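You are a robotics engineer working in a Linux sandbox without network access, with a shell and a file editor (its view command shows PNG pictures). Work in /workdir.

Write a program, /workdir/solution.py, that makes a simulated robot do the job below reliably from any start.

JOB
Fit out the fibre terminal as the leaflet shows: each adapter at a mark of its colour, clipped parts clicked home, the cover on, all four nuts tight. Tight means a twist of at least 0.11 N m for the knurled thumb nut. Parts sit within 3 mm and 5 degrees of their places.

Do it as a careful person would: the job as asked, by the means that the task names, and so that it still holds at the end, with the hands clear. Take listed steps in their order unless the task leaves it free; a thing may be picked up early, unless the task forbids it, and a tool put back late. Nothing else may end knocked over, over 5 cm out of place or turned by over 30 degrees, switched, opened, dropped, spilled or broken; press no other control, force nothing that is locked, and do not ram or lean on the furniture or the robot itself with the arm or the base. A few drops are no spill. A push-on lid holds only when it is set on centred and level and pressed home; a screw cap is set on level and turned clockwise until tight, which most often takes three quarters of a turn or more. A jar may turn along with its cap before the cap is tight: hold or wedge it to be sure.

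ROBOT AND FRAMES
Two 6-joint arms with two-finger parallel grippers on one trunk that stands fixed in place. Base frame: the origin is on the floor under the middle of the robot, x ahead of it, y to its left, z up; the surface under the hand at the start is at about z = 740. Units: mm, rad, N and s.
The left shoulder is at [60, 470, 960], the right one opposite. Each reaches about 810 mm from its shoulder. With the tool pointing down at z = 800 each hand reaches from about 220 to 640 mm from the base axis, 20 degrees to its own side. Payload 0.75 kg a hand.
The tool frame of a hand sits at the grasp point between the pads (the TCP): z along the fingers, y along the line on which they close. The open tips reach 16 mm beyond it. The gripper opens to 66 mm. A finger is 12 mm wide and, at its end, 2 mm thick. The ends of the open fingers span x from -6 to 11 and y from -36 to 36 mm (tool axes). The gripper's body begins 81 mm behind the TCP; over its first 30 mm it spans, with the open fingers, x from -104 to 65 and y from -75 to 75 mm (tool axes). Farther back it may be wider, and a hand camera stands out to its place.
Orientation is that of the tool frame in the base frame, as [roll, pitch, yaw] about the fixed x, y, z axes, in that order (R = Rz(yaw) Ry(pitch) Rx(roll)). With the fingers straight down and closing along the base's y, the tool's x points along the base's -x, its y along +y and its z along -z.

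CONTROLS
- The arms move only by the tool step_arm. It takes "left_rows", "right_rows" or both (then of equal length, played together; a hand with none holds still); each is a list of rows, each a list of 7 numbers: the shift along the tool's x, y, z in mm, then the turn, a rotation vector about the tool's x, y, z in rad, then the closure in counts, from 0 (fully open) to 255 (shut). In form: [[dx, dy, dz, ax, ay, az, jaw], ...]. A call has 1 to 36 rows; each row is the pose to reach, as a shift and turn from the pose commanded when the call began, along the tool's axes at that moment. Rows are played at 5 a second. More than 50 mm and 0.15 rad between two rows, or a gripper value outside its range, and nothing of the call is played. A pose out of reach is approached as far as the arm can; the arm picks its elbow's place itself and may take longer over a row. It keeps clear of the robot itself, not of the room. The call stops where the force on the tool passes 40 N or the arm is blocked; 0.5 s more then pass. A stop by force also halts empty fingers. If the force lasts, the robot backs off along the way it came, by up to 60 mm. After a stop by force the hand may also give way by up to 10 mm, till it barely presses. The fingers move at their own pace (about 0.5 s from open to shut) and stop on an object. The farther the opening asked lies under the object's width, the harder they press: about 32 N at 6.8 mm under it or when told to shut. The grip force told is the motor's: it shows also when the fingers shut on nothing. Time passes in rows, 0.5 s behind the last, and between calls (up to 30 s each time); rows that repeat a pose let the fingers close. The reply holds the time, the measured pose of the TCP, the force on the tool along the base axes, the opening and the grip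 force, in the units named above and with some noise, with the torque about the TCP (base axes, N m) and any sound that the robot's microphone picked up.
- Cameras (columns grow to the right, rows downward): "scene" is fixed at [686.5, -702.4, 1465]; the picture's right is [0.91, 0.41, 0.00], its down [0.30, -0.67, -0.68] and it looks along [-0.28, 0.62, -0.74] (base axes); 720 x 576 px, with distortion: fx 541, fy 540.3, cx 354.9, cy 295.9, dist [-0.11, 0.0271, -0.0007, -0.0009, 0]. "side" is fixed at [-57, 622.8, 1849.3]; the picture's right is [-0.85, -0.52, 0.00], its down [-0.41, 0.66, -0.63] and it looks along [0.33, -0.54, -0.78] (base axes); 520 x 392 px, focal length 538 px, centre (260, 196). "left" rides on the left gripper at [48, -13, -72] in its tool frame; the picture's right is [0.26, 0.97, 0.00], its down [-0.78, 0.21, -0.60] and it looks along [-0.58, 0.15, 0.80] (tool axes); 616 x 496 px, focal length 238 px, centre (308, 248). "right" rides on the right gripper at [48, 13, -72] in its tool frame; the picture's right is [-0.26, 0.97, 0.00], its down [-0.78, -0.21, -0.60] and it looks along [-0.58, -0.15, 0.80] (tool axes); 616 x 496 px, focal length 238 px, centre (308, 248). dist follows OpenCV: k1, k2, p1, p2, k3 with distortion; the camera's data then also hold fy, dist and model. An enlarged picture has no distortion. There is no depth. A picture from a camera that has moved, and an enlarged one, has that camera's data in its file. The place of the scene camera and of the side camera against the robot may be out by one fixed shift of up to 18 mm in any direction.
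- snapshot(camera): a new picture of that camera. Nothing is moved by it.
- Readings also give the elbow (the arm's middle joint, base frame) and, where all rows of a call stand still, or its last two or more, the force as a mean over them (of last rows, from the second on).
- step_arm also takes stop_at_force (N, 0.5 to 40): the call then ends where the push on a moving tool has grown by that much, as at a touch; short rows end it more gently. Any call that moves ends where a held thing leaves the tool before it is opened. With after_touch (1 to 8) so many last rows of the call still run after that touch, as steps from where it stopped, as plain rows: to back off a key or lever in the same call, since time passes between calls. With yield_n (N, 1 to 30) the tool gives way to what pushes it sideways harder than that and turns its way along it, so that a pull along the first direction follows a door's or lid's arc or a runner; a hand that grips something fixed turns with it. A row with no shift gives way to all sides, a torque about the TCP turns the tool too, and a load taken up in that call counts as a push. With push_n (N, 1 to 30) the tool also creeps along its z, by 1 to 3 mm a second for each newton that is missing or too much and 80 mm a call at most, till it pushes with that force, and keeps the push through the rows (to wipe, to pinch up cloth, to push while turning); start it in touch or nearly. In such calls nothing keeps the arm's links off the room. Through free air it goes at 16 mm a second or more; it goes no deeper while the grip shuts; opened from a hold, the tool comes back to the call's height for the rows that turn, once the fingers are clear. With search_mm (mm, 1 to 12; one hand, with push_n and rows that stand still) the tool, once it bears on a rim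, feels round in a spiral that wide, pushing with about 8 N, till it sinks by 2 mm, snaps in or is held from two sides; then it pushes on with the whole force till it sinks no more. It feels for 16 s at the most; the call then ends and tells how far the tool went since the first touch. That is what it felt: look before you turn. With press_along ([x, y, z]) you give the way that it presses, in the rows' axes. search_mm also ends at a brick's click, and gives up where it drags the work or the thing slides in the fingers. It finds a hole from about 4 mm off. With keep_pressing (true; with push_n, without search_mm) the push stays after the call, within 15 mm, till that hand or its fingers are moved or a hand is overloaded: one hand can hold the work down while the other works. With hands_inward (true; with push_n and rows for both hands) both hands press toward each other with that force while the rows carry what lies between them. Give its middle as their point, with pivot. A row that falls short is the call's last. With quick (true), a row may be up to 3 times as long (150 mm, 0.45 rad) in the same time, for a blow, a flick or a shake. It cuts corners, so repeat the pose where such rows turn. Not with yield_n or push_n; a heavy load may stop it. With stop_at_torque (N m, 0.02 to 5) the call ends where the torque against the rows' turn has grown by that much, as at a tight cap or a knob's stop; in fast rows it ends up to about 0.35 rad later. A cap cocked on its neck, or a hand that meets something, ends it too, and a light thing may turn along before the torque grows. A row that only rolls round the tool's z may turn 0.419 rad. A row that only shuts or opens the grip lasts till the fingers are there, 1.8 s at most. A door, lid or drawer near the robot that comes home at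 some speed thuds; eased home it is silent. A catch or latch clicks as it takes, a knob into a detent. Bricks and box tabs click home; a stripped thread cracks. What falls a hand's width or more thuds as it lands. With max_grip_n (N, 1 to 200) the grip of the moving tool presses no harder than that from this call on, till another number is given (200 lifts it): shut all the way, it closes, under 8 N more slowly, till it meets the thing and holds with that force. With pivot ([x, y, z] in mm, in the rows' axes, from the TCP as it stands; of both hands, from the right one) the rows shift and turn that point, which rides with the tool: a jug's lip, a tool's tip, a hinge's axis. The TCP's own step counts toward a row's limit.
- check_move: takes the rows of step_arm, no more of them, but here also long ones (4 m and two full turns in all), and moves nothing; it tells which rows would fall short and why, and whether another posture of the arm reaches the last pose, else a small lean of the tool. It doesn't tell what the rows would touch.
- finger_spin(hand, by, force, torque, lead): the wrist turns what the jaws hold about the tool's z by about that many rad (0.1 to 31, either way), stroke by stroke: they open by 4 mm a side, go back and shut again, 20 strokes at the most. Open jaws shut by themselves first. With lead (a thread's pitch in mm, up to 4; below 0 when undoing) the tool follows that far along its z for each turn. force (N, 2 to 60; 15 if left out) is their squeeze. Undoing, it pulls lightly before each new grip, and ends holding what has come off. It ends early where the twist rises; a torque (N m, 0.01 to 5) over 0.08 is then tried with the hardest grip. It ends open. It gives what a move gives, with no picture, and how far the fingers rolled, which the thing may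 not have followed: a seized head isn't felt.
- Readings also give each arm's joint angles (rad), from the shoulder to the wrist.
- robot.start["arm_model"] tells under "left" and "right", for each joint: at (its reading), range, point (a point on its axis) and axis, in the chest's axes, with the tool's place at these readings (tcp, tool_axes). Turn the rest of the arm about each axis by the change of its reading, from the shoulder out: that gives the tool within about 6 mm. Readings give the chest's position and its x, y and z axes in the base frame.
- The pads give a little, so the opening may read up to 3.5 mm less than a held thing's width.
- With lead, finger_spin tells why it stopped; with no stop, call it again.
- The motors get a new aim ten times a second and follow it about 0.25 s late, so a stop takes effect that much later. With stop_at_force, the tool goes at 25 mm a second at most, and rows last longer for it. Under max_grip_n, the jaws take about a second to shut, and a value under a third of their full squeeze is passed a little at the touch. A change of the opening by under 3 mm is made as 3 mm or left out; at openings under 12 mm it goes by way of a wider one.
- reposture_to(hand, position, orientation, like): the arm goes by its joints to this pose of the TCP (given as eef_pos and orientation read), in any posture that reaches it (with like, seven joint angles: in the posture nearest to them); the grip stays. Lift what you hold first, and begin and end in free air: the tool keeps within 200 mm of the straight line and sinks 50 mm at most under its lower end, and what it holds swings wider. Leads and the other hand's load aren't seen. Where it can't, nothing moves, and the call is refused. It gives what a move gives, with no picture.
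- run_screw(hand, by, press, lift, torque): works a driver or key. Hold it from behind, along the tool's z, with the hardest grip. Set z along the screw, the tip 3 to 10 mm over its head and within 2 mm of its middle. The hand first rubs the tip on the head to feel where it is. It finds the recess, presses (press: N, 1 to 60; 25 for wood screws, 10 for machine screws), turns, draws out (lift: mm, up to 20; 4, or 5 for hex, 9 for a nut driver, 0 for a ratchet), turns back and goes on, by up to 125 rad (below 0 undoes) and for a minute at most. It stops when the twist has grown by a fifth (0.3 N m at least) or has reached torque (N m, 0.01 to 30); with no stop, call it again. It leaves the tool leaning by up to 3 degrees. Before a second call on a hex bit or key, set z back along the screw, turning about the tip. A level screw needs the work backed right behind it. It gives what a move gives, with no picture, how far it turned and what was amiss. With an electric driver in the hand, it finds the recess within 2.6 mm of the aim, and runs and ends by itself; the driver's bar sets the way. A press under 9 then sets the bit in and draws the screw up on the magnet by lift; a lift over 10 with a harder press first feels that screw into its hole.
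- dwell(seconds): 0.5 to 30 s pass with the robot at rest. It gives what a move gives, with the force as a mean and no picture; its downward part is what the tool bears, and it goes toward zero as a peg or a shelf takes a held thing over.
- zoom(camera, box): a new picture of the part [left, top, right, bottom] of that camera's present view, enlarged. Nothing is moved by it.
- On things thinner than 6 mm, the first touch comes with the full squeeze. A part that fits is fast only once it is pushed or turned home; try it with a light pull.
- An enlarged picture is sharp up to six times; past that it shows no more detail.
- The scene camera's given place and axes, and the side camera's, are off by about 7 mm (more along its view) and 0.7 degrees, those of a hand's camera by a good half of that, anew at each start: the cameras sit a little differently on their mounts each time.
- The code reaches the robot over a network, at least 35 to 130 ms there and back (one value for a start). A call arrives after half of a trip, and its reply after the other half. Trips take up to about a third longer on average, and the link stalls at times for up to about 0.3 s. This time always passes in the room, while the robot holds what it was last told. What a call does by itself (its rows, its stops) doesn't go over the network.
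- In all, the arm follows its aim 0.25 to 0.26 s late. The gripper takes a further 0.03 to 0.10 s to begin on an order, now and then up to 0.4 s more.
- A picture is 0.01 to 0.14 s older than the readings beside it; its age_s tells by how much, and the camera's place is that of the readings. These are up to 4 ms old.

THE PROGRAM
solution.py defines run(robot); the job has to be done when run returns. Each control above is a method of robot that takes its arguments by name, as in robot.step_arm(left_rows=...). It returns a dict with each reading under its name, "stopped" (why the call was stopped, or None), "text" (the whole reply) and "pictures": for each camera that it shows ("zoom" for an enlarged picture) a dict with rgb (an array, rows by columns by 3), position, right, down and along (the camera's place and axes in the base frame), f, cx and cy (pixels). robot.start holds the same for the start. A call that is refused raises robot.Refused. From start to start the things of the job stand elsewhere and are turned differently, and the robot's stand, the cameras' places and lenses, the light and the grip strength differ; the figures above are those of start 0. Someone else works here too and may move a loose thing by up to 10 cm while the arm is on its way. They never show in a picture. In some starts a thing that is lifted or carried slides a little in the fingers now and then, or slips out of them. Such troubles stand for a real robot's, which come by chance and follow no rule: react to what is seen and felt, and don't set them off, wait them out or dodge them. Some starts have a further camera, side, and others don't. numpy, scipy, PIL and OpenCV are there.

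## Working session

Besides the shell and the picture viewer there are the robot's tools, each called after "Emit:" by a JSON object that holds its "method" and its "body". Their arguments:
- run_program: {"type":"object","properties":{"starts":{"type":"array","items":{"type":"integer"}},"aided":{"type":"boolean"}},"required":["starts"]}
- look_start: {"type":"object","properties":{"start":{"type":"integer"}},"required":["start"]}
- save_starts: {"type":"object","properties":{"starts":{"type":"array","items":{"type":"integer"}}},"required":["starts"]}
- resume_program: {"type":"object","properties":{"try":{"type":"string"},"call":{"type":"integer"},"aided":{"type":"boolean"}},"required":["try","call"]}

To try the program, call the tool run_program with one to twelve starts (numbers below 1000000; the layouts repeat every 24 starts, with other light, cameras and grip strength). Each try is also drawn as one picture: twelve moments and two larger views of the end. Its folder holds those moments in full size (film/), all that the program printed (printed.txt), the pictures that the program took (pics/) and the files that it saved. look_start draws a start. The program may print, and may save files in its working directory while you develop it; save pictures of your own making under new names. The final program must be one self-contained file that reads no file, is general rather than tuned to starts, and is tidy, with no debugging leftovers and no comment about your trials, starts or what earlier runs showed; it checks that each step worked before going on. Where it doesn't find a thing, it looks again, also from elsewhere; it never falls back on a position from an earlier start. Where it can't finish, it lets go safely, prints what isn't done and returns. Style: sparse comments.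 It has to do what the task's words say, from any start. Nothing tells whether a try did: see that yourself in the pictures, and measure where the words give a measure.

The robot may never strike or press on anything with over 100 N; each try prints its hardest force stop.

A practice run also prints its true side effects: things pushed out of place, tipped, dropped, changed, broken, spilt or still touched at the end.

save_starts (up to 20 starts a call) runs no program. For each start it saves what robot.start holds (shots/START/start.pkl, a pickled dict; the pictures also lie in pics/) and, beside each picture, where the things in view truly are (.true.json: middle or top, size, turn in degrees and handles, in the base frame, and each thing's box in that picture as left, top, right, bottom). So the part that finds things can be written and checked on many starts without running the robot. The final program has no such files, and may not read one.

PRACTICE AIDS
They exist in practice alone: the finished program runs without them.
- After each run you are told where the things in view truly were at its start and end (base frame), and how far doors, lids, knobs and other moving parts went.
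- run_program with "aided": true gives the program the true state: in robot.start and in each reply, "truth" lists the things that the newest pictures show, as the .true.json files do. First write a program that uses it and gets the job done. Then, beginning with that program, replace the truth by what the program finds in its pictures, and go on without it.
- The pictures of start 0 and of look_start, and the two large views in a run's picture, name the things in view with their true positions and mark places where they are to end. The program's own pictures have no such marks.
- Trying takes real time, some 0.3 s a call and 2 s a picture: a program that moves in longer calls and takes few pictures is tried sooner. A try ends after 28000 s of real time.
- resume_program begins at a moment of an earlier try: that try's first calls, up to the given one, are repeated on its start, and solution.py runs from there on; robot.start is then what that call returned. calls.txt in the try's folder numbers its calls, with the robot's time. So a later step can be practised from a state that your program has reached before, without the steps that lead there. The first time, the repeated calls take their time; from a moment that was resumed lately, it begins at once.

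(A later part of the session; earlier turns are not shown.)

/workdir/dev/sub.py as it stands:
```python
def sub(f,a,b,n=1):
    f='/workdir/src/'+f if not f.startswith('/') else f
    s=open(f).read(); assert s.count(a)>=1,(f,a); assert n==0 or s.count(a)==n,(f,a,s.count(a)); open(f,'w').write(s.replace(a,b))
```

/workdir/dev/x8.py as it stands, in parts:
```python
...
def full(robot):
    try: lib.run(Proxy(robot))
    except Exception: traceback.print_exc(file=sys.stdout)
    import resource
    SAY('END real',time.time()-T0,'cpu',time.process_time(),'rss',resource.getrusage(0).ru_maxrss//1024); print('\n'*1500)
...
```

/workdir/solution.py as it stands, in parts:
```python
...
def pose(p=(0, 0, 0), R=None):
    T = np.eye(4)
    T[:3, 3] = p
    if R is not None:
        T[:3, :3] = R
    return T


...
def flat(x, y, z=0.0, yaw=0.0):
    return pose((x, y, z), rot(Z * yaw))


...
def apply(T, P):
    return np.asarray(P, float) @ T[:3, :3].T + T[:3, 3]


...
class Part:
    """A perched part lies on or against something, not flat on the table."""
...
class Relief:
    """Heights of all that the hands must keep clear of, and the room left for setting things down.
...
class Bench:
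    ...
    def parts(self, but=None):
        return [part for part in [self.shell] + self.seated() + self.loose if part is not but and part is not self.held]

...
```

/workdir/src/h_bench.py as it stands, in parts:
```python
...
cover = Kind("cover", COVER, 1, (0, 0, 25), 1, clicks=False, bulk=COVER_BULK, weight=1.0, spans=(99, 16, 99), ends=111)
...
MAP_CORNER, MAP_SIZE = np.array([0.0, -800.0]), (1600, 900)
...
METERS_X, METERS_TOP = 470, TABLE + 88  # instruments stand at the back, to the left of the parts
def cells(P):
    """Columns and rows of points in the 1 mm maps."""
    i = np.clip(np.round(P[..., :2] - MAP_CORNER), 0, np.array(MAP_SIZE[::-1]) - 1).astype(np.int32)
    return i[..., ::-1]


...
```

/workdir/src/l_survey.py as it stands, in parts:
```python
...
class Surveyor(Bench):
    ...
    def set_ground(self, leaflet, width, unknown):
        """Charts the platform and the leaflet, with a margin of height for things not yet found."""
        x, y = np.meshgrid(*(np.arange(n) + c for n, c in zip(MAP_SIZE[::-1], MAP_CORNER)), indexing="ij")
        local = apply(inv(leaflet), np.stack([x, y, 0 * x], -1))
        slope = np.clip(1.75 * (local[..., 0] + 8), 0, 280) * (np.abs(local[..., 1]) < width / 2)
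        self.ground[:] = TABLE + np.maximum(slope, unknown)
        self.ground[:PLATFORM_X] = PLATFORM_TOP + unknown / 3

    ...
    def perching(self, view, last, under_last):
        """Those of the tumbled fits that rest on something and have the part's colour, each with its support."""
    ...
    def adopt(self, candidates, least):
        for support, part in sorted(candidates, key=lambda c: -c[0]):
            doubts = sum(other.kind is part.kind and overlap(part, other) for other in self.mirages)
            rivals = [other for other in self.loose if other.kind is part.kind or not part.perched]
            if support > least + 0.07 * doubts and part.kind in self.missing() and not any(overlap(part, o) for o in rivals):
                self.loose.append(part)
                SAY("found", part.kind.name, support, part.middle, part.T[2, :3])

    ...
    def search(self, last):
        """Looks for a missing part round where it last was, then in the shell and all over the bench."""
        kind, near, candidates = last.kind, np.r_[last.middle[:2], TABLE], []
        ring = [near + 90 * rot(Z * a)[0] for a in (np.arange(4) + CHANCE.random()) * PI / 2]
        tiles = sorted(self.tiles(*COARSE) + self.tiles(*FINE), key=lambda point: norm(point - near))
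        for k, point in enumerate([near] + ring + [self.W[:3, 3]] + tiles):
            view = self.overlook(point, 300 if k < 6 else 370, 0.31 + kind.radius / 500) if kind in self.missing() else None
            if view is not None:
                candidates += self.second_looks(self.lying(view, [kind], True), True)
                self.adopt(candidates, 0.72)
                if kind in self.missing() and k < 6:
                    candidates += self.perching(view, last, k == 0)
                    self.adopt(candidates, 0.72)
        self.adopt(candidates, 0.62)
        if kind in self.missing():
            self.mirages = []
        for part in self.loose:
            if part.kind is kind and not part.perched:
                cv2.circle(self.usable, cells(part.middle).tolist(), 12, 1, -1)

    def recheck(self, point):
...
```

```bash
cd /workdir; cat src/n_job.py; grep -n "usable\|\.search(" src/*.py
```

```text
# ---------------------------------------------------------------- the job

class Job(Fitter):
    def planner(self, part):
        return Planner(self.arms, lambda T: self.relief(part, [] if T is None else [Part(part.kind, T)]), part.kind)

    def carry(self, part, move):
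        if not self.pick(move.arm, part, move.grip):
            return False
        if shell_distance(part.middle[None], self.W[None, :2, 3], heading(self.W[:, :1])).max() <= 0:
            move.arm.slide(shifted(move.arm.tool, Z * 20), 5)
            self.sight_shell(move.arm)  # a wedged part would take it along
        self.set_down(move.arm, move.release)
        part.T, part.perched = levelled(part.kind, move.T), False
        return True

    def shove(self, part):
        """Drags a part that no grip gets round a little way, and has it looked for again."""
        own, without = Relief(self.ground, self.usable, [part]), self.relief(part)
        moves = filter(None, (dragging(arm, part, own, without, self.usable) for arm in self.arms))
        move = min(moves, key=lambda move: move.cost, default=None)
        if move and self.reach(move.arm, part, move.grip) is not None:
            arm, way = move.arm, (move.release - move.grip.tools)[:3, 3]
            aim = arm.tool
            for _ in range(3):
                arm.play([self.push(arm, aim, 3)] * 2)
            SAY("shove", way, (arm.tool - aim)[:3, 3], arm.force)
            arm.play([self.push(arm, aim, 3, way * s) for s in np.linspace(0, 1, 10)])
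            SAY("shoved", (arm.tool - aim)[:3, 3], arm.force)
            arm.slide(shifted(arm.tool, Z * 30), 10)
            part.T, self.shell.lost = move.T, part.perched
        elif part.perched:
            self.mirages.append(part)
        raise Lost(part, "cannot be taken as it lies")

    def shell_grip(self, goal):
        """An arm and grip with which the shell can be taken here and let go at the goal."""
        options = []
        for arm in self.arms:
            grips = carrying_grips(shell_kind, self.W).feasible(arm, self.relief())
            if len(grips):
                ends = goal @ inv(self.W) @ grips.tools
                cost = grips.cost + strain(arm, ends) + 9 * (np.abs(arm.chain.ik(ends) - arm.chain.ik(grips.tools))[:, 5] > 2.5)
                cost[Relief(self.ground, self.usable, []).clearance(ends, grips.opening) < 3] = np.inf
                options.append((cost.min(), arm, grips[cost.argmin()]))
        cost, arm, grip = min(options, key=lambda option: option[0], default=(np.inf, None, None))
        return (arm, grip) if cost < 6 else None

    def clearing(self, part, goal):
        """The best move that takes a part out of the shell's way."""
        def in_the_way(spots):
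            return swept_distance(spots, self.W, goal[None, :2, 3], yaws)[0] < 16 + part.kind.radius

        yaws = np.array([heading(self.W[:, 0]) + wrap(heading(goal[:, 0]) - heading(self.W[:, 0]))])
        around, without = self.relief(), self.relief(part, [Part(shell_kind, goal)])
        moves = [move for arm in self.arms
                 for move in carries(arm, part.kind, part.T, around, without, near_shoulders(self.arms, in_the_way))]
        return min(moves, key=lambda move: move.cost, default=None)

    def place_shell(self):
        """Draws the shell to where every site is within reach, after clearing its way."""
        sites = [site for site in self.sites if not site.done]
        self.rescue()
        places = shell_places(self.arms, self.W, sites, self.loose, self.usable)[:60]
        for limit, (goal, blockers) in product((1.1, 1.3, 3), places):
            if not all(fitters(self.arms, site, goal, (limit,)) for site in sites):
                continue
            if np.allclose(goal[:2], self.W[:2], atol=0.5):
                return
            found = self.shell_grip(goal)
            if found and all(self.clearing(part, goal) for part in blockers):
                break
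        else:
            raise Trouble("there is no place for the shell within reach")
        SAY("shell goal", goal[:2, 3], np.degrees(heading(goal[:, 0])), [part.kind.name for part in blockers])
        for part in blockers:
            moves = (self.clearing(part, goal) for _ in range(3))
            if not any(move and self.carry(part, move) for move in moves):
                raise Trouble("the shell's way cannot be cleared")
        arm, grip = found
        if not self.pick(arm, self.shell, grip):
            raise Trouble("the shell stands a little differently")
        start, turn = self.W, wrap(heading(goal[:, 0]) - heading(self.W[:, 0]))
        count = int(max(norm((goal - start)[:2, 3]) / 9, abs(turn) / 0.06)) + 2
        way = [shifted(start, (goal - start)[:3, 3] * s + Z * 3) @ turned(Z, turn * s) for s in np.linspace(0, 1, count)]
        arm.glide([arm.chain.ik(W @ inv(self.grasp)) for W in way + way[-1:] + [shifted(way[-1], -Z * 3.5)]])
        self.shell.T = levelled(shell_kind, arm.tool @ self.grasp)
        self.let_go(arm, rise=70)
        self.sight_shell(arm)

    def rescue(self):
        """Lays what has fallen on other things back on the table, unless it has fallen into its place."""
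        site = next(site for site in self.sites if not site.done)
        for part in [part for part in self.loose if part.perched]:
            kind, place = part.kind, Part(site.kind, self.W @ site.at)
            off, R = part.middle - place.middle, place.T[:3, :3].T @ part.T[:3, :3]
            if (kind is site.kind and not kind.clicks and not site.filled and norm(off[:2]) < 2.5
                    and off[2] < (site.entry + 1 if kind is nut else 2.5) and R[2, 2] > 0.99
                    and (kind.round or abs(R[0, 0]) > 0.99)):
                site.filled = True
                self.loose.remove(part)
                continue
            toppled = abs(part.T[2, 2]) < 0.7 and lies_flat(kind, part.T, tilt=25) and self.outside_shell(part)
            options = (self.planner(part).moves(part.T, self.arms, tip) for tip in (toppled, toppled, False, False, True))
            if self.setbacks in (5, 8) or not any(moves and self.carry(part, moves[0]) for moves in options):
                self.shove(part)

    def handiest(self, parts, takers):
        """The part that needs the fewest moves before it can be fitted, and these moves if there are any."""
        for bend, depth, part in product(WRIST_BENDS, range(5), parts):
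            for arm in self.arms:
                arm.least_bend = bend
            route = self.planner(part).route(part.T, takers, depth)
            if route is not None:
                return part, route
        return parts[0], None

    def fetch(self, site):
        """Takes a part for the site, after setting it upright and within reach if need be; returns the arm."""
        takers = fitters(self.arms, site, self.W)
        for _ in range(20):
            parts = sorted((part for part in self.loose if part.kind is site.kind),
                           key=lambda part: norm(part.middle - self.W[:3, 3]))
            if not parts:
                raise Trouble("no " + site.kind.name + " is to be seen")
            part, route = self.handiest(parts, takers)
            if route is None:
                self.shove(part)
            if route:
                SAY("carry", part.kind.name, len(route), np.degrees(route[0].grip.tilt), route[0].T[:2, 3])
                self.carry(part, route[0])
            else:
                arm, grip = self.planner(part).take(part.T, takers) or (None, None)
                if arm and self.pick(arm, part, grip):
                    return arm
        raise Trouble("the " + site.kind.name + " could not be set upright within reach")

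    def insert(self, site):
        """Brings a part into its site and lets go of it there."""
        kind, arm = site.kind, self.fetch(site)
        part, snaps = self.held, arm.snaps
        for attempt in range(3):
            home, aim = self.enter(arm, site)
            if kind is nut:
                site.turn, site.tight = 0.0, False
                arm.play([arm.command(arm.q)])
                self.spin(arm, site, STROKE - arm.q[5])
                self.held, site.filled = None, True
                return self.loose.remove(part)
            if arm.snaps == snaps:
                self.press(arm, site, home, aim)
            self.check_hold(arm)
            if arm.snaps > snaps or (not kind.clicks and arm.tool[2, 3] < home[2, 3] + 3):
                self.let_go(arm)
                self.loose.remove(part)
                site.filled = True
                return
            aside, height = abs(gap(home, arm.tool)[1]), arm.tool[2, 3] - home[2, 3]
            arm.slide(shifted(home, Z * (site.entry + 10)), 4)
            if kind.alike and kind.clicks and aside < 1.7 + 0.5 * attempt and height < (4 if attempt else 0.5):
                part.T = kind.upended(part.T)
                raise Trouble("the " + kind.name + " does not click, so it is upside down")
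        raise Trouble("the " + kind.name + " does not go home")

    def install(self, site):
        hiding = site.kind in (deck, cover) and not self.setbacks  # these would hide what has fallen into the shell
        for kind in self.missing() if not site.filled else ():
            if hiding or (kind is site.kind and not any(part.kind is kind for part in self.loose)):
                self.search(Part(kind, self.W @ site.at))
        self.rescue()
        if not site.filled:
            ahead = [other for other in self.sites if not other.done] if site.kind in (deck, cover) else [site]
            if not all(fitters(self.arms, other, self.W) for other in ahead):
                self.place_shell()
            self.insert(site)
        elif site.kind is nut and not site.tight:
            self.confirm(site)
        if site.kind is nut and not site.tight:
            self.tighten(site)
        if not site.kind.clicks:
            self.confirm(site)
        elif not site.done:
            site.done = True
            self.sight_shell(self.hand)
        site.done = True

    def recover(self):
        """Frees the hand and brings what is known of the bench up to date."""
        arm, part = self.hand, self.held
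        near, bumped = arm.tool[:3, 3], arm.stop and "left the tool" not in arm.stop
        if part is self.shell or (part is not None and self.dropped(arm)):
            part.T, part.lost = arm.tool @ self.grasp, True
            if part is self.shell:
                part.T = levelled(shell_kind, part.T)
            self.let_go(arm)
        elif part is not None:
            self.set_down(arm, shifted(self.taken_at, Z * 0.7))
        if self.shell.lost or bumped or self.setbacks in (4, 8):
            arm.stay(3, jaw=OPEN)
            _, view, fit = self.find_shell(self.arms, [self.W])
            self.shell.T, self.shell.lost = view.camera @ fit.T, False
        if self.setbacks in (3, 6):
            self.recheck(near)
        for part in [part for part in self.loose if part.lost]:
            self.loose.remove(part)
            self.search(part)

    def persist(self, step, *arguments, tries=12):
        """Runs a step, and after each trouble puts things in order and runs it again."""
        self.snags = []
        for self.setbacks in range(tries):
            try:
                if self.setbacks and self.sites:
                    self.recover()
                return step(*arguments)
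            except (Trouble, ValueError, IndexError, self.robot.Refused) as error:
                trouble = str(error)
                print("Trying again:", trouble)
                SAY("  at call", self.robot.n)
        raise Trouble(trouble)

    def prepare(self):
        self.sites = leaflet_steps(self.get_bearings())
        self.survey()

    def work(self):
        self.persist(self.prepare, tries=2)
        self.persist(self.place_shell)
        for site in self.sites:
            MARK_STEP(self, site)
            self.persist(self.install, site)

    def finish(self):
        """Puts back whatever is still held and takes both hands away."""
        if self.held is not None:
            self.persist(self.recover, tries=2)
        for arm in self.arms:
            self.persist(self.park, arm, tries=2)


def run(robot):
    job = Job(robot)
    for stage in (job.work, job.finish):
        try:
            stage()
        except Trouble as trouble:
            print("Stopped:", trouble)
    left = [site.kind.name for site in job.sites if not site.done]
    print("Not done: " + (", ".join(left) or "any step") if left or not job.sites else "The terminal is fitted out.")
src/d_fit.py:137:        offset, power, J, scale = (np.concatenate(part) for part in zip(*(e.search(T, reach) for e in edges)))
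src/h_bench.py:116:    def __init__(self, ground, usable, parts, whim=0.0, snags=()):
src/h_bench.py:124:        meters = self.coarse[METERS_X:, MAP_SIZE[0] - usable.any(0)[::-1].argmax() + 23:]
src/h_bench.py:126:        self.room = cv2.distanceTransform((heights < TABLE + 1).astype(np.uint8), cv2.DIST_L2, 3) * usable
src/i_plan.py:209:def dragging(arm, part, own, without, usable):
src/i_plan.py:217:    crowded = cv2.GaussianBlur(((without.fine > hull[:, 2].min() + 3) | (usable == 0)).astype(np.float32), (0, 0), 7)
src/i_plan.py:282:def shell_places(arms, W, sites, parts, usable):
src/i_plan.py:292:    good = (reach.max(1) < 582) & (at[..., 0].min(1) > 250) & look_up(usable, place(rim)).all(1)
src/j_hands.py:46:        self.usable = np.zeros(self.ground.shape, np.uint8)
src/j_hands.py:61:        return Relief(self.ground, self.usable, self.parts(but) + list(extra), 0.7 * max(self.setbacks - 1, 0), self.snags)
src/l_survey.py:178:        cramped = lambda P: (look_up(self.usable, P) > 0) & (look_up(relief.room, P) < kind.radius)
src/l_survey.py:245:                cv2.circle(self.usable, cells(part.middle).tolist(), 12, 1, -1)
src/l_survey.py:272:        cv2.fillConvexPoly(self.usable, cv2.convexHull(cells(on_table).copy()), 1)
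src/l_survey.py:273:        self.usable = cv2.dilate(self.usable, disc(12))
src/n_job.py:21:        own, without = Relief(self.ground, self.usable, [part]), self.relief(part)
src/n_job.py:22:        moves = filter(None, (dragging(arm, part, own, without, self.usable) for arm in self.arms))
src/n_job.py:46:                cost[Relief(self.ground, self.usable, []).clearance(ends, grips.opening) < 3] = np.inf
src/n_job.py:66:        places = shell_places(self.arms, self.W, sites, self.loose, self.usable)[:60]
src/n_job.py:171:                self.search(Part(kind, self.W @ site.at))
src/n_job.py:208:            self.search(part)
```

```bash
cd /workdir; cat src/j_hands.py; sed -n 1,255p src/m_seat.py
```

```text
# ---------------------------------------------------------------- moving about, picking up and setting down

def fit_thing(view, shape, T, others, info, stages, reaches=(1.5, 0.8, 0.5), axes=None, enough=0.85):
    """Fits a shape that is expected at T in the base frame; info and stages are along the base's axes or the given ones."""
    F = pose(apply(T, shape.centre), axes)
    own, start = inv(F) @ T, inv(view.camera) @ F

    def edges(C):
        back = inv(view.camera @ C)
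        return Edges(view, [(shape, own)], C, [(s, back @ at) for s, at in others], inv(F) @ pose(Z * TABLE), F[2, :3])

    fit = Fit(start, -1)
    for first in range(len(stages)):
        if fit.support < enough:
            C = hunt(edges, start, np.zeros(3), stages[first:], 500)
            fit = max(fit, refine([edges(C)], C, start, info, reaches), key=lambda fit: fit.support)
    fit.world = view.camera @ fit.T @ own
    return fit


ON_TABLE = spread((6, 6, 0.7), (0.4, 0.4, 12))
NEARBY = (((2.5, 2.5, 0.3), (0.1, 0.1, 6), 0.002, 1.5), ((0.8, 0.8, 0.3), (0.1, 0.1, 2), 0.002, 0.6))
ANYHOW = spread((6, 6, 5), 12), (((3, 3, 1.5), 11, 0.01, 1.6), (1, 3.5, 0.005, 0.7))


def shows_underside(view, T):
    """Whether a standing grommet shows the dark grooves that run beside its web underneath."""
    x, y = np.meshgrid(np.linspace(-4.5, 4.5, 19), np.arange(-50, 51) / 10)
    uv = view.pixels(apply(T, np.stack([x, y, 0 * x + GROMMET.size[2]], -1)))
    across = np.median(view.sample(uv).mean(2), 1, keepdims=True)
    dips = cv2.morphologyEx(across, cv2.MORPH_BLACKHAT, np.ones((23, 1)))[12:-12]
    return T[2, 2] > 0.9 and unit(view.eye - T[:3, 3])[2] > 0.85 and view.shows(uv).all() and dips.sum() > 6


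class Bench:
    """What is known of the table, and the arms' ways across it."""

    def __init__(self, robot):
        self.robot = robot
        self.arms = [Arm(robot, "right"), Arm(robot, "left")]
        self.shell, self.loose, self.sites = Part(shell_kind, None), [], []
        self.ground = np.full(MAP_SIZE[::-1], TABLE, np.float32)
        self.ground[:PLATFORM_X] = PLATFORM_TOP
        self.usable = np.zeros(self.ground.shape, np.uint8)
        self.held, self.grasp, self.hand = None, None, self.arms[0]
        self.setbacks, self.mirages, self.snags = 0, [], []  # in this step; finds and grips that came to nothing

    @property
    def W(self):
        return self.shell.T

    def seated(self):
        return [Part(site.kind, self.W @ site.at) for site in self.sites if site.filled]

    def parts(self, but=None):
        return [part for part in [self.shell] + self.seated() + self.loose if part is not but and part is not self.held]

    def relief(self, but=None, extra=()):
        return Relief(self.ground, self.usable, self.parts(but) + list(extra), 0.7 * max(self.setbacks - 1, 0), self.snags)

    def around(self, point, but=None, within=70):
        return [(part.kind.shape, part.T) for part in self.parts(but)
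                if norm((part.middle - point)[:2]) < within + part.kind.radius]

    def park(self, arm):
        T = pose((300, 1.15 * arm.chain.shoulder[1], 990), DOWN)
        if norm(arm.tool[:3, 3] - T[:3, 3]) > 25:
            self.go(arm, T)

    def travel(self, arm, T, jaw=None):
        for other in self.arms:
            if other is not arm:
                self.park(other)
        self.hand = arm
        self.go(arm, T, jaw)

    def go(self, arm, T, jaw=None):
        """Up, across and down again, no higher than what lies between demands."""
        relief, start = self.relief(), arm.tool
        load = None if self.held is None else apply(self.grasp, self.held.kind.hull)
        opening = max(arm.opening, jaw or 0)
        lowest = lambda tool: apply(tool, np.vstack([FINGERS, BODY] + ([] if load is None else [load])))[:, 2].min()

        def column(tool, level):
            rise = max(level - lowest(tool), 0)
            tools = np.array([shifted(tool, Z * h) for h in np.linspace(0, rise, int(rise / 22) + 2)])
            return list(arm.chain.ik(tools, min(arm.chain.ik(tool)[2], FOLD)))

        far = norm((T - start)[:2, 3]) > 50
        for level in TABLE + np.array([22, 36, 52, 65, 85, 110, 150, 200])[2 * far:]:
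            up, down = column(start, level), column(T, level)[::-1]
            a, b = up[-1], down[0]
            count = int(np.abs((b - a) * [14, 12, 10, 8, 8, 8]).max()) + 2
            across_q = np.linspace(a, b, 6 * count)
            across = arm.chain.fk(across_q)
            if (min(relief.clearance(across, o, load).min() for o in (opening, arm.opening)) > 7
                    and arm.leeway(across_q).min() > 14):
                break
        s = np.linspace(0, 1, count + 1)[1:]
        across = [a + (b - a) * u for u in 0.5 * s + 0.25 * (1 - np.cos(PI * s))]
        rising = norm(up[-1] - up[0]) > 1e-3
        free = arm.glide(up[1:], rest=False) if rising and jaw is not None else True
        path = (up[1:] + [a] if rising and jaw is None else []) + across
        if not (free and arm.glide(path + ([b] + down[1:] if norm(down[-1] - b) > 1e-3 else []), jaw)):
            self.check_hold(arm)
            raise Trouble("the arm was stopped on its way")

    def sight_part(self, arm, part):
        """Fits a loose part from where the hand is; returns its pose as that arm sees it, or None."""
        view = close_up(arm, part.middle, part.kind.radius + 9)
        if view is None:
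            return None
        fit = fit_thing(view, part.kind.shape, part.T, self.around(part.middle, part),
                        *(ANYHOW if part.perched else (ON_TABLE, NEARBY)))
        LOG(view, fit, "sight " + part.kind.name)
        if fit.support < (0.7 if part.perched else 0.62) or fit.count < 30:
            return None
        return part.kind.upended(fit.world) if part.kind is grommet and shows_underside(view, fit.world) else fit.world

    def reach(self, arm, part, grip):
        """Has a last look at the part and brings the fingers down to it; returns its pose, or None if it lies differently."""
        kind, planned = part.kind, part.T
        relief, back = self.relief(), nudge(grip.tools, (-7, 0, -45, 0, 0, 0))
        qs = arm.chain.ik(np.array([shifted(back, Z * h) for h in range(0, 110, 6)]), FOLD)
        clear = (relief.clearance(arm.chain.fk(qs), grip.opening + 8) > 5) & (arm.leeway(qs) > 14)
        self.snags.append(grip.tools)
        self.travel(arm, arm.chain.fk(qs[np.r_[clear[:-1], True].argmax()]), jaw=grip.opening)
        seen = self.sight_part(arm, part)
        if seen is None:
            self.mirages.append(part)
            raise Lost(part)
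        if kind.round:
            seen = seen @ turned(Z, -gap(planned, seen)[5])
        part.T = seen if part.perched else levelled(kind, seen)
        change = gap(planned, part.T)
        if norm(change[:3]) > 4 or norm(change[3:]) > 0.14:
            SAY("  differently", change)
            self.snags.pop()
            return None
        T = shifted(part.T, apply(seen, kind.bulk.centre) - part.middle)
        tool = T @ inv(planned) @ grip.tools
        above = shifted(tool, Z * max(apply(part.T, kind.hull)[:, 2].max() + 8 - apply(tool, Z * TIP)[2], 8))
        if relief.clearance(arm.chain.fk(np.array(arm.line(above, 6))), grip.opening).min() < 2:
            self.go(arm, above)
        aim = arm.settle_over(above, [Z * TIP], 1.1, 3)
        drop = (tool - above)[:3, 3]
        free = arm.glide([arm.chain.ik(shifted(aim, drop * s)) for s in (0.4, 0.75, 1)])
        for _ in range(2):
            SAY("  down", (arm.tool - tool)[:3, 3])
            if free and not -2.7 < arm.tool[2, 3] - tool[2, 3] < 1:
                drop = drop + np.clip((tool - arm.tool)[:3, 3], -3, 3)
                free = arm.glide([arm.chain.ik(shifted(aim, drop))])
        if not free or arm.tool[2, 3] > tool[2, 3] + 3:
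            arm.slide(shifted(above, Z * 15))
            raise Trouble("the fingers did not get round the " + kind.name)
        SAY("pick", kind.name, arm.name, "miss", gap(tool, arm.tool)[:3], "z", seen[2, 3] - part.T[2, 3], "change", change[:3])
        return T

    def pick(self, arm, part, grip):
        """Takes the part, unless it lies a little differently."""
        kind, T = part.kind, self.reach(arm, part, grip)
        if T is None:
            return False
        arm.stay(3, jaw=0)
        SAY("  opening", arm.opening, grip.width)
        loosely = part.perched or (kind is spool and T[2, 2] < 0.9)
        if not (0.6 * kind.spans.min() < arm.opening if loosely else -4.5 < arm.opening - grip.width < 3):
            arm.stay(2, jaw=grip.opening)
            arm.slide(shifted(arm.tool, Z * 30))
            self.mirages.append(part)
            raise Lost(part)
        self.snags.pop()
        self.held, self.grasp = part, inv(arm.tool) @ T
        self.grasp[1, 3] -= apply(self.grasp, kind.pinch if part.T[2, 2] > 0.9 else kind.bulk.centre)[1]
        self.taken_at, arm.load = arm.tool, kind.weight
        return True

    def dropped(self, arm):
        return arm.opening < 0.5 * self.held.kind.spans.min() or "left the tool" in arm.stop

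    def check_hold(self, arm):
        if self.held is not None and arm is self.hand and self.dropped(arm):
            raise Trouble("the " + self.held.kind.name + " slipped out of the fingers")

    def let_go(self, arm, rise=30):
        """Opens as wide as there is room, so that no finger catches on the way up."""
        openings = np.minimum(arm.opening + np.array([26, 20, 15, 11, 8]), OPEN)
        clear = self.relief().clearance(np.array([arm.tool] * 5), openings + 4)
        opening = openings[(clear >= min(clear[-1] - 0.3, 4)).argmax()]
        arm.load, self.held = 0.0, None
        for _ in range(2):
            if arm.opening < openings[-1] - 3:
                arm.play([arm.command(arm.q)] * 4, jaw=opening)
        SAY("  let go", opening, arm.opening, clear)
        if openings[-1] < arm.opening < opening - 2:
            arm.stay(3, jaw=arm.opening - 4)
        arm.slide(shifted(arm.tool, Z * rise), 10, rest=False)

    def set_down(self, arm, tool):
        self.travel(arm, shifted(tool, Z * 6))
        arm.slide(tool, 3)
        self.check_hold(arm)
        self.let_go(arm)


class Lost(Trouble):
    def __init__(self, part, why="is not where it should be"):
        super().__init__("the " + part.kind.name + " " + why)
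        part.lost = True


# ---------------------------------------------------------------- seating parts

LOOKS_IN_HAND = {cover: SHADED_COVER, splitter: NEAR_SPLITTER}
STILL_HELD = spread((1, 0.7, 0.3), (0.5, 0.7, 1.0)), (((0.7, 0.5, 0.2), 0.5, 0.001, 0.6),)
SLID = spread((4, 0.7, 4), (0.7, 9, 1.2)), (((2.5, 0.5, 2.5), (0.5, 6, 0.7), 0.001, 1.5), (0.6, (0.3, 2, 0.4), 0.003, 0.6))


class Seater(Surveyor):
    """Brings held parts into their sites."""

    def sight_shell(self, arm):
        """Fits the shell from where the hand is, as that arm sees it."""
        view, (things, others) = snapshot(arm), self.fitted_out()
        others += [] if self.held is None else [(self.held.kind.shape, inv(self.W) @ view.tool @ self.grasp)]
        edges = lambda T: Edges(view, things, T, others, floor=HERE)
        start, fits = inv(view.camera) @ self.W, []
        for stages in ([(1.5, 0.6, 0.005, 1.2)], [((9, 9, 1), (0.2, 0.2, 4), 0.003, 2.2), (2, 0.8, 0.005, 1.2)]):
            T = hunt(edges, start, SHELL.centre, stages, 500 if len(stages) == 1 else 3000)
            fits.append(refine([edges(T)], T, start, spread((20, 20, 2), (0.5, 0.5, 8)), (2, 1, 0.6)))
            if fits[-1].support > 0.74 * self.veiled():
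                break
        fit = max(fits, key=lambda fit: fit.support)
        LOG(view, fit, "shell")
        SAY("  shell %.2f" % fit.support, fit.count, gap(self.W, view.camera @ fit.T) * [1, 1, 1, 57, 57, 57])
        if fit.support < 0.62 * self.veiled():
            raise Lost(self.shell)
        self.shell.T = view.camera @ fit.T

    def sight_held(self, arm):
        """Fits the part in the fingers, first where it was and then as if it had slid between the pads."""
        kind = self.held.kind
        view = close_up(arm, apply(arm.tool @ self.grasp, kind.shape.centre), kind.radius + 6)
        T, shape = view.tool @ self.grasp, LOOKS_IN_HAND.get(kind, kind.shape)
        near, far = (fit_thing(view, shape, T, self.around(T[:3, 3]), info, stages, axes=view.tool[:3, :3])
                     for info, stages in (STILL_HELD, SLID))
        fit = far if far.support > near.support + (0.12 if kind is splitter else 0.07) else near
        LOG(view, fit, "held " + kind.name)
        SAY("  held %.2f %.2f" % (near.support, far.support), gap(T, near.world) * [1, 1, 1, 57, 57, 57], gap(T, far.world) * [1, 1, 1, 57, 57, 57])
        self.grasp = inv(view.tool) @ fit.world
        if fit.support < (0.5 if kind is splitter else 0.6) or (fit.world[2, 2] < np.cos(rad(12)) and view.tool[2, 2] < -0.99):
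            raise Trouble("the " + kind.name + " has shifted in the fingers")

    def home_tool(self, site, like):
        """The tool pose, turned much like the given one, at which the held part sits in its site."""
        R = (inv(self.W @ site.at) @ like @ self.grasp)[:3, :3]
        yaw = heading(R[:, 0]) if site.kind.round else round(heading(R[:, 0]) / PI) * PI
        return self.W @ site.at @ turned(Z, yaw) @ inv(self.grasp)

    def shows_seated(self, arm, site):
        self.sight_shell(arm)
        T = self.W @ site.at
        view = close_up(arm, apply(T, site.kind.shape.centre), site.kind.radius + 6)
        if view is None:
            return False
        others = [(shape, at) for shape, at in self.around(T[:3, 3]) if norm(at - T) > 0.1]
        loose = 2 if site.kind is nut and not site.tight else 0
        fit = fit_thing(view, site.kind.shape, shifted(T, Z * loose), others, spread((0.7, 0.7, 1 + loose), 0.7),
                        (((0.5, 0.5, 0.5 + loose), 0.5, 0.003, 0.7),))
        LOG(view, fit, "seat " + site.kind.name)
        SAY("  seat %.2f" % fit.support, gap(T, fit.world) * [1, 1, 1, 57, 57, 57])
        off = gap(T, fit.world)[:3] - Z * 1.4 * (site.kind is nut)  # a black nut looks taller than it is
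        if loose and fit.support > 0.65 and off[2] > 2.5 and site.turn > TURNS:
            site.turn = 0.0  # it has not taken the thread
        return fit.support > 0.65 and norm(off) < 3 + 2.5 * loose

    def confirm(self, site):
        """Looks for the site's part in its place, from where the hand is and then from other sides."""
        if not self.setbacks and self.shows_seated(self.hand, site):
            return
        point = apply(self.W @ site.at, site.kind.shape.centre)
        for yaw in CHANCE.uniform(0, PI) + np.arange(3) * 2 * PI / 3:
            found = self.outlook(self.arms, point, 150 + site.kind.radius / 2, yaws=yaw + np.array([-0.5, 0, 0.5]))
            if found is not None:
                self.travel(*found, jaw=OPEN)
                if self.shows_seated(found[0], site):
                    return
        site.filled = False
        self.loose.append(Part(site.kind, self.W @ site.at))
        raise Lost(self.loose[-1])

    def push(self, arm, aim, force, aside=np.zeros(3)):
        """The command that bears down with that force from a little under the tool's present height."""
        sunk = shifted(aim, aside + Z * (arm.tool[2, 3] - 2.5 - aim[2, 3]))
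        way = np.clip((arm.chain.ik(shifted(aim, 2 * aside - Z * 6)) - arm.chain.ik(aim)) / 0.002, -1, 1)
        return arm.command(arm.chain.ik(sunk), way) + arm.lead(-Z * force)

    def wriggle(self, arm, aim):
        """Eases a part that has caught high up and bears down on it again from other sides; returns whether it sinks."""
        caught = arm.tool[2, 3]
        aim = shifted(aim, Z * (caught - aim[2, 3]))
        tip = pose(apply(aim, Z * TIP))
        for lean, k, sign in product((0, 1), (0, 1), (1, -1)):
            axis = sign * self.W[:3, k]
            moved = tip @ turned(axis, rad(3)) @ inv(tip) @ aim if lean else shifted(aim, 1.5 * axis)
            arm.glide([arm.chain.ik(shifted(moved, Z * 2.5))] * 2, rest=False)
            for _ in range(2):
                arm.play([self.push(arm, moved, 3)] * 2)
            SAY("   wriggle", lean, k, sign, arm.tool[2, 3] - caught)
            if arm.tool[2, 3] < caught - 1.5:
                return True
        return False

    def press(self, arm, site, home, aim):
        """Pushes down ever harder, rocking where the part sticks, until it snaps or rests."""
        snaps, height = arm.snaps, lambda: arm.tool[2, 3] - home[2, 3]
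        most, caught = (24, max(0.68 * site.entry, 5)) if site.kind.clicks else (8, 5)
        for force in np.arange(4, most + 1, 4):
            for _ in range(5):
                before = height()
                arm.play([self.push(arm, aim, force)] * 2)
                SAY("   F", force, gap(home, arm.tool)[:3] * [1, 1, -1], arm.force, arm.heard())
                if arm.snaps > snaps:
                    return
                if height() > before - 0.8:
                    break
            if force in (4, 12) and height() > (2.0 if force == 4 else 0.5):
                ways = [0 * X] + [3.5 * sign * self.W[:3, k] for k in (0, 1) for sign in (1, -1)]
                arm.play([self.push(arm, aim, force, way) for way in ways[::-1] for _ in range(3)])
                SAY("   rock", gap(home, arm.tool)[:3] * [1, 1, -1], arm.force, arm.heard())
            if arm.snaps > snaps or (height() > caught and not self.wriggle(arm, aim)):
                return

    def enter(self, arm, site):
        """Lowers the held part until it is in its guides; returns the tool's home pose and the aim for it."""
        kind, bias = site.kind, np.zeros(3)
        bite = 1.0 if kind is nut else 1.5 if kind in (splitter, holder) else 2.5
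        options = site_tools(site, self.W)
        inward = options[:, :3, 0] @ (self.W[:3, 3] - apply(self.W, site.at[:3, 3]))  # puts the camera over the shell
        home = self.home_tool(site, options[(strain(arm, options) - inward / 400).argmin()])
        self.travel(arm, shifted(home, Z * (site.entry + 10)))
        for attempt in range(8):
            self.check_hold(arm)
            W = self.W
            self.sight_shell(arm)
            if attempt and ((self.W - W) @ site.at)[2, 3] > 2.5:  # the part has stuck in its guides and lifts the shell
                SAY("  stuck")
                self.shell.T = W
                arm.glide([arm.chain.ik(shifted(aim, Z * (site.entry + h))) for h in (7, 4, 1, -1, -3)], rest=False)
                return home, aim
            self.sight_held(arm)
            home = self.home_tool(site, home)
            guided = apply(self.grasp, kind.guided)
            aim = arm.settle_over(shifted(home, Z * (site.entry + 3)), guided, 0.6, 5)
            aim = shifted(aim, bias - Z * (site.entry + 3))
            arm.glide([arm.chain.ik(shifted(aim, Z * (site.entry + h))) for h in (1, -1, -bite - 0.5, -bite - 2)], rest=False)
            SAY("  tap", gap(home, arm.tool)[:3] * [1, 1, -1], "entry", site.entry, arm.force, arm.heard())
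            if arm.tool[2, 3] - home[2, 3] > site.entry - bite:
                arm.play([self.push(arm, aim, 2)] * 2)
                SAY("  tap2", gap(home, arm.tool)[:3] * [1, 1, -1])
            miss = (apply(arm.tool, guided) - apply(home, guided)) * [1, 1, 0]
            depth, aside = home[2, 3] + site.entry - arm.tool[2, 3], norm(miss, axis=1).max()
            if depth > bite or aside < (1.1 if kind is nut and depth > 0 else 0.7):
                return home, aim
            bias = np.clip(bias - 0.4 * miss.mean(0), -1.5, 1.5)
            arm.slide(shifted(home, Z * (site.entry + 10)), 6)
        raise Trouble("the " + kind.name + " does not go in")


# ---------------------------------------------------------------- nuts

THREAD, TURNS, STROKE, TWIST = 4.8, 12 * PI, 2.8, 0.2
NUT_JAW, ROLL = 32.0, np.eye(6)[5]


class Fitter(Seater):
    def round_nut(self, arm, at, roll, pad):
        """The upright tool pose with a nut that far along the pads and the wrist rolled so."""
        R = leaning(0)
        for _ in range(3):
            T = pose(at - R @ (pad, 0, TIP + 7), R)
            R = R @ rot(Z * wrap(roll - arm.chain.ik(T)[5]))
        return T

    def sight_nut(self, arm, at):
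        view = close_up(arm, at + Z * 7, 20)
        stages = (((3, 3, 0.5), 0.1, 0.001, 1.4), ((0.8, 0.8, 0.3), 0.1, 0.001, 0.6))
        fit = view and fit_thing(view, NUT, pose(at), [(SHELL, self.W)], spread((6, 6, 0.5), 0.5), stages)
        LOG(view, fit, "nut")
        if not fit or fit.support < 0.65:
            raise Trouble("the nut is not on its stud")
        SAY("  nut %.2f" % fit.support, fit.world[:3, 3] - at, "in tool", apply(inv(view.tool), fit.world[:3, 3]))
        return np.r_[fit.world[:2, 3], at[2]]

    def regrip(self, arm, at, roll, pad):
        """Rolls the open fingers back and shuts them on the nut that stands about there."""
        arm.play([np.r_[arm.aim[:5], roll - arm.offset[5]]], jaw=NUT_JAW)
        at = self.sight_nut(arm, at)
        tool = self.round_nut(arm, at, roll, pad)
        if (np.abs(gap(tool, arm.tool)[:3]) > (1.2, 2, 2)).any():
            arm.settle_over(tool, [Z * TIP], 1.1, 3)
        arm.stay(3, jaw=0)
        if abs(arm.opening - 17) > 2.5:
            arm.stay(2, jaw=NUT_JAW)
            raise Trouble("the fingers missed the nut")
        return at

    def bearing_down(self, arm, force):
        """What to add to the command so that the hand holds the shell still while it turns a nut."""
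        return self.push(arm, arm.tool, force) - arm.command(arm.q)

    def spin(self, arm, site, by):
        """One stroke on a nut that should still run freely; returns whether it was felt to bind."""
        start, rest, aim = arm.q[5], arm.aim, arm.aim + self.bearing_down(arm, 3)
        before = arm.tool  #DEV
        whole = arm.play([aim + ROLL * a for a in np.linspace(0, by, int(by / 0.3) + 2)], stop_at_torque=0.25)
        binds, turn = not whole or arm.twist > np.median(arm.drags) + TWIST, arm.q[5] - start
        arm.drags += [] if binds else [arm.twist]
        site.turn += turn
        SAY("spin %.2f" % site.turn, (arm.tool - before)[:3, 3], "F", arm.force, "twist", arm.twist, arm.opening)
        arm.play([rest + ROLL * turn])
        arm.stay(2, jaw=NUT_JAW)
        return binds

    def wind(self, arm, site, at):
        """Turns the nut bit by bit until it holds or the pads ride up its knurl; returns the twist that it took."""
        start, rest, tool = arm.q[5], arm.aim, arm.tool
        aim, twists, openings = rest + self.bearing_down(arm, 7), [0.0], [arm.opening]
        for turn in np.arange(0.2, 2.7, 0.2):
            pivoted = arm.chain.ik(pose(at) @ turned(Z, -turn) @ pose(-at) @ tool) - arm.chain.ik(tool)
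            free = arm.play([aim + pivoted])
            twists.append(arm.twist - np.median(arm.drags))
            openings.append(arm.opening)
            held = np.convolve(twists, (0.5, 0.5), "valid").max()
            SAY("   wind %.2f" % (site.turn + arm.q[5] - start), twists[-1], arm.opening, apply(arm.tool @ inv(tool), at) - at, arm.force)
            slipping = held > TWIST and (twists[-1] < held - 0.05 or arm.opening > min(openings) + 0.6)
            if not free or slipping or held > 1.5 * TWIST or arm.opening < 14.5:
                break
        site.turn += arm.q[5] - start
        arm.play([rest + pivoted])
        arm.stay(2, jaw=NUT_JAW)
        return held

    def tighten(self, site):
        """Screws down the nut that sits on its stud, until it holds the twist."""
        arm, at, snug = self.hand, apply(self.W, site.at[:3, 3]), False
        if norm(apply(arm.tool, Z * (TIP + 7)) - at) > 20:
            arm = fitters(self.arms, site, self.W, (1.3, np.inf))[0]
            self.travel(arm, self.round_nut(arm, at + Z * 22, -STROKE, 0), jaw=NUT_JAW)
        seat, winds = at[2], 0
        try:
            while not site.tight and winds < 6:
                at[2], free = seat + max(THREAD * (1 - site.turn / TURNS), 0), TURNS - 0.4 - site.turn
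                if free > 0.5 and not snug:
                    at = self.regrip(arm, at, -STROKE, 0.8)
                    snug = self.spin(arm, site, min(free, 2 * STROKE))
                else:
                    at = self.regrip(arm, at, -1.3 + CHANCE.uniform(-1, 1) * (self.setbacks > 0), PAD_X)
                    site.tight, snug, winds = self.wind(arm, site, at) > TWIST - 0.01 * winds, False, winds + 1
                self.shell.T = shifted(self.W, (at - apply(self.W, site.at[:3, 3])) * [1, 1, 0])
        finally:
            arm.slide(shifted(arm.tool, Z * 30), 10, jaw=NUT_JAW)
        if not site.tight:
            raise Trouble("the nut does not come tight")
```

```bash
cd /workdir/dev; cat > /tmp/ed.py <<'EOF'
from sub import sub
sub("l_survey.py", '''        self.adopt(candidates, 0.62)
        self.set_ground(*leaflet, 0)
        on_table = np.vstack([apply(part.T, cover.hull) if part.kind is cover else part.middle for part in self.parts()])
''', '''        sure = [part for part in self.parts() if part.kind is not splitter]  # the table's pale rim can pass for it
        self.adopt(candidates, 0.62)
        self.set_ground(*leaflet, 0)
        on_table = np.vstack([apply(part.T, cover.hull) if part.kind is cover else part.middle for part in sure])
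''')
sub("l_survey.py", '''        for part in self.loose:
            if part.kind is kind and not part.perched:
                cv2.circle(self.usable, cells(part.middle).tolist(), 12, 1, -1)
''', '')
sub("l_survey.py", "self.perching(view, last, k == 0)", "self.perching(view, last, k == 0 and self.setbacks > 0)")
sub("h_bench.py", '''        meters = self.coarse[METERS_X:, MAP_SIZE[0] - usable.any(0)[::-1].argmax() + 23:]
''', '''        leftmost = max([MAP_SIZE[0] - usable.any(0)[::-1].argmax()] + [cells(part.middle)[0] + 13 for part in parts])
        meters = self.coarse[METERS_X:, leftmost + 23:]
''')
EOF
cat sub.py; PYTHONPATH=. python3 /tmp/ed.py; cd ..; diff -r src bak/src_ctx16b; python3 dev/build.py; diff solution.py bak/solution_16b.py; grep -n "Relief(" solution.py
```

```text
def sub(f,a,b,n=1):
    f='/workdir/src/'+f if not f.startswith('/') else f
    s=open(f).read(); assert s.count(a)>=1,(f,a); assert n==0 or s.count(a)==n,(f,a,s.count(a)); open(f,'w').write(s.replace(a,b))
diff -r src/h_bench.py bak/src_ctx16b/h_bench.py
124,125c124
<         leftmost = max([MAP_SIZE[0] - usable.any(0)[::-1].argmax()] + [cells(part.middle)[0] + 13 for part in parts])
<         meters = self.coarse[METERS_X:, leftmost + 23:]
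---
>         meters = self.coarse[METERS_X:, MAP_SIZE[0] - usable.any(0)[::-1].argmax() + 23:]
diff -r src/l_survey.py bak/src_ctx16b/l_survey.py
238c238
<                     candidates += self.perching(view, last, k == 0 and self.setbacks > 0)
---
>                     candidates += self.perching(view, last, k == 0)
242a243,245
>         for part in self.loose:
>             if part.kind is kind and not part.perched:
>                 cv2.circle(self.usable, cells(part.middle).tolist(), 12, 1, -1)
266d268
<         sure = [part for part in self.parts() if part.kind is not splitter]  # the table's pale rim can pass for it
269c271
<         on_table = np.vstack([apply(part.T, cover.hull) if part.kind is cover else part.middle for part in sure])
---
>         on_table = np.vstack([apply(part.T, cover.hull) if part.kind is cover else part.middle for part in self.parts()])
2461 lines; longest 131
unused run
1011,1012c1011
<         leftmost = max([MAP_SIZE[0] - usable.any(0)[::-1].argmax()] + [cells(part.middle)[0] + 13 for part in parts])
<         meters = self.coarse[METERS_X:, leftmost + 23:]
---
>         meters = self.coarse[METERS_X:, MAP_SIZE[0] - usable.any(0)[::-1].argmax() + 23:]
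1926c1925
<                     candidates += self.perching(view, last, k == 0 and self.setbacks > 0)
---
>                     candidates += self.perching(view, last, k == 0)
1930a1930,1932
>         for part in self.loose:
>             if part.kind is kind and not part.perched:
>                 cv2.circle(self.usable, cells(part.middle).tolist(), 12, 1, -1)
1954d1955
<         sure = [part for part in self.parts() if part.kind is not splitter]  # the table's pale rim can pass for it
1957c1958
<         on_table = np.vstack([apply(part.T, cover.hull) if part.kind is cover else part.middle for part in sure])
---
>         on_table = np.vstack([apply(part.T, cover.hull) if part.kind is cover else part.middle for part in self.parts()])
1388:        return Relief(self.ground, self.usable, self.parts(but) + list(extra), 0.7 * max(self.setbacks - 1, 0), self.snags)
2234:        own, without = Relief(self.ground, self.usable, [part]), self.relief(part)
2257:                cost[Relief(self.ground, self.usable, []).clearance(ends, grips.opening) < 3] = np.inf
```

```bash
cd /workdir; cp solution.py bak/solution_17a.py; cp -r src bak/src_ctx17a; python3 - <<'EOF'
import solution as s, numpy as np, cv2
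g=np.full(s.MAP_SIZE[::-1], s.TABLE, np.float32); u=np.zeros(g.shape,np.uint8)
def edge(parts):
    r=s.Relief(g,u,parts); row=r.coarse[700]; k=np.flatnonzero(row>s.TABLE+80); return (k[0]-800) if len(k) else None
P=lambda x,y: s.Part(s.nut, s.pose((x,y,s.TABLE)))
print(edge([]), edge([P(400,100)]))
u[300:600,500:1000]=1
print(edge([]), edge([P(400,100)]), edge([P(400,260)]), edge([s.Part(s.shell_kind, s.flat(420,-70,s.TABLE))]))
EOF
```

```text
None None
223 223 296 223
```

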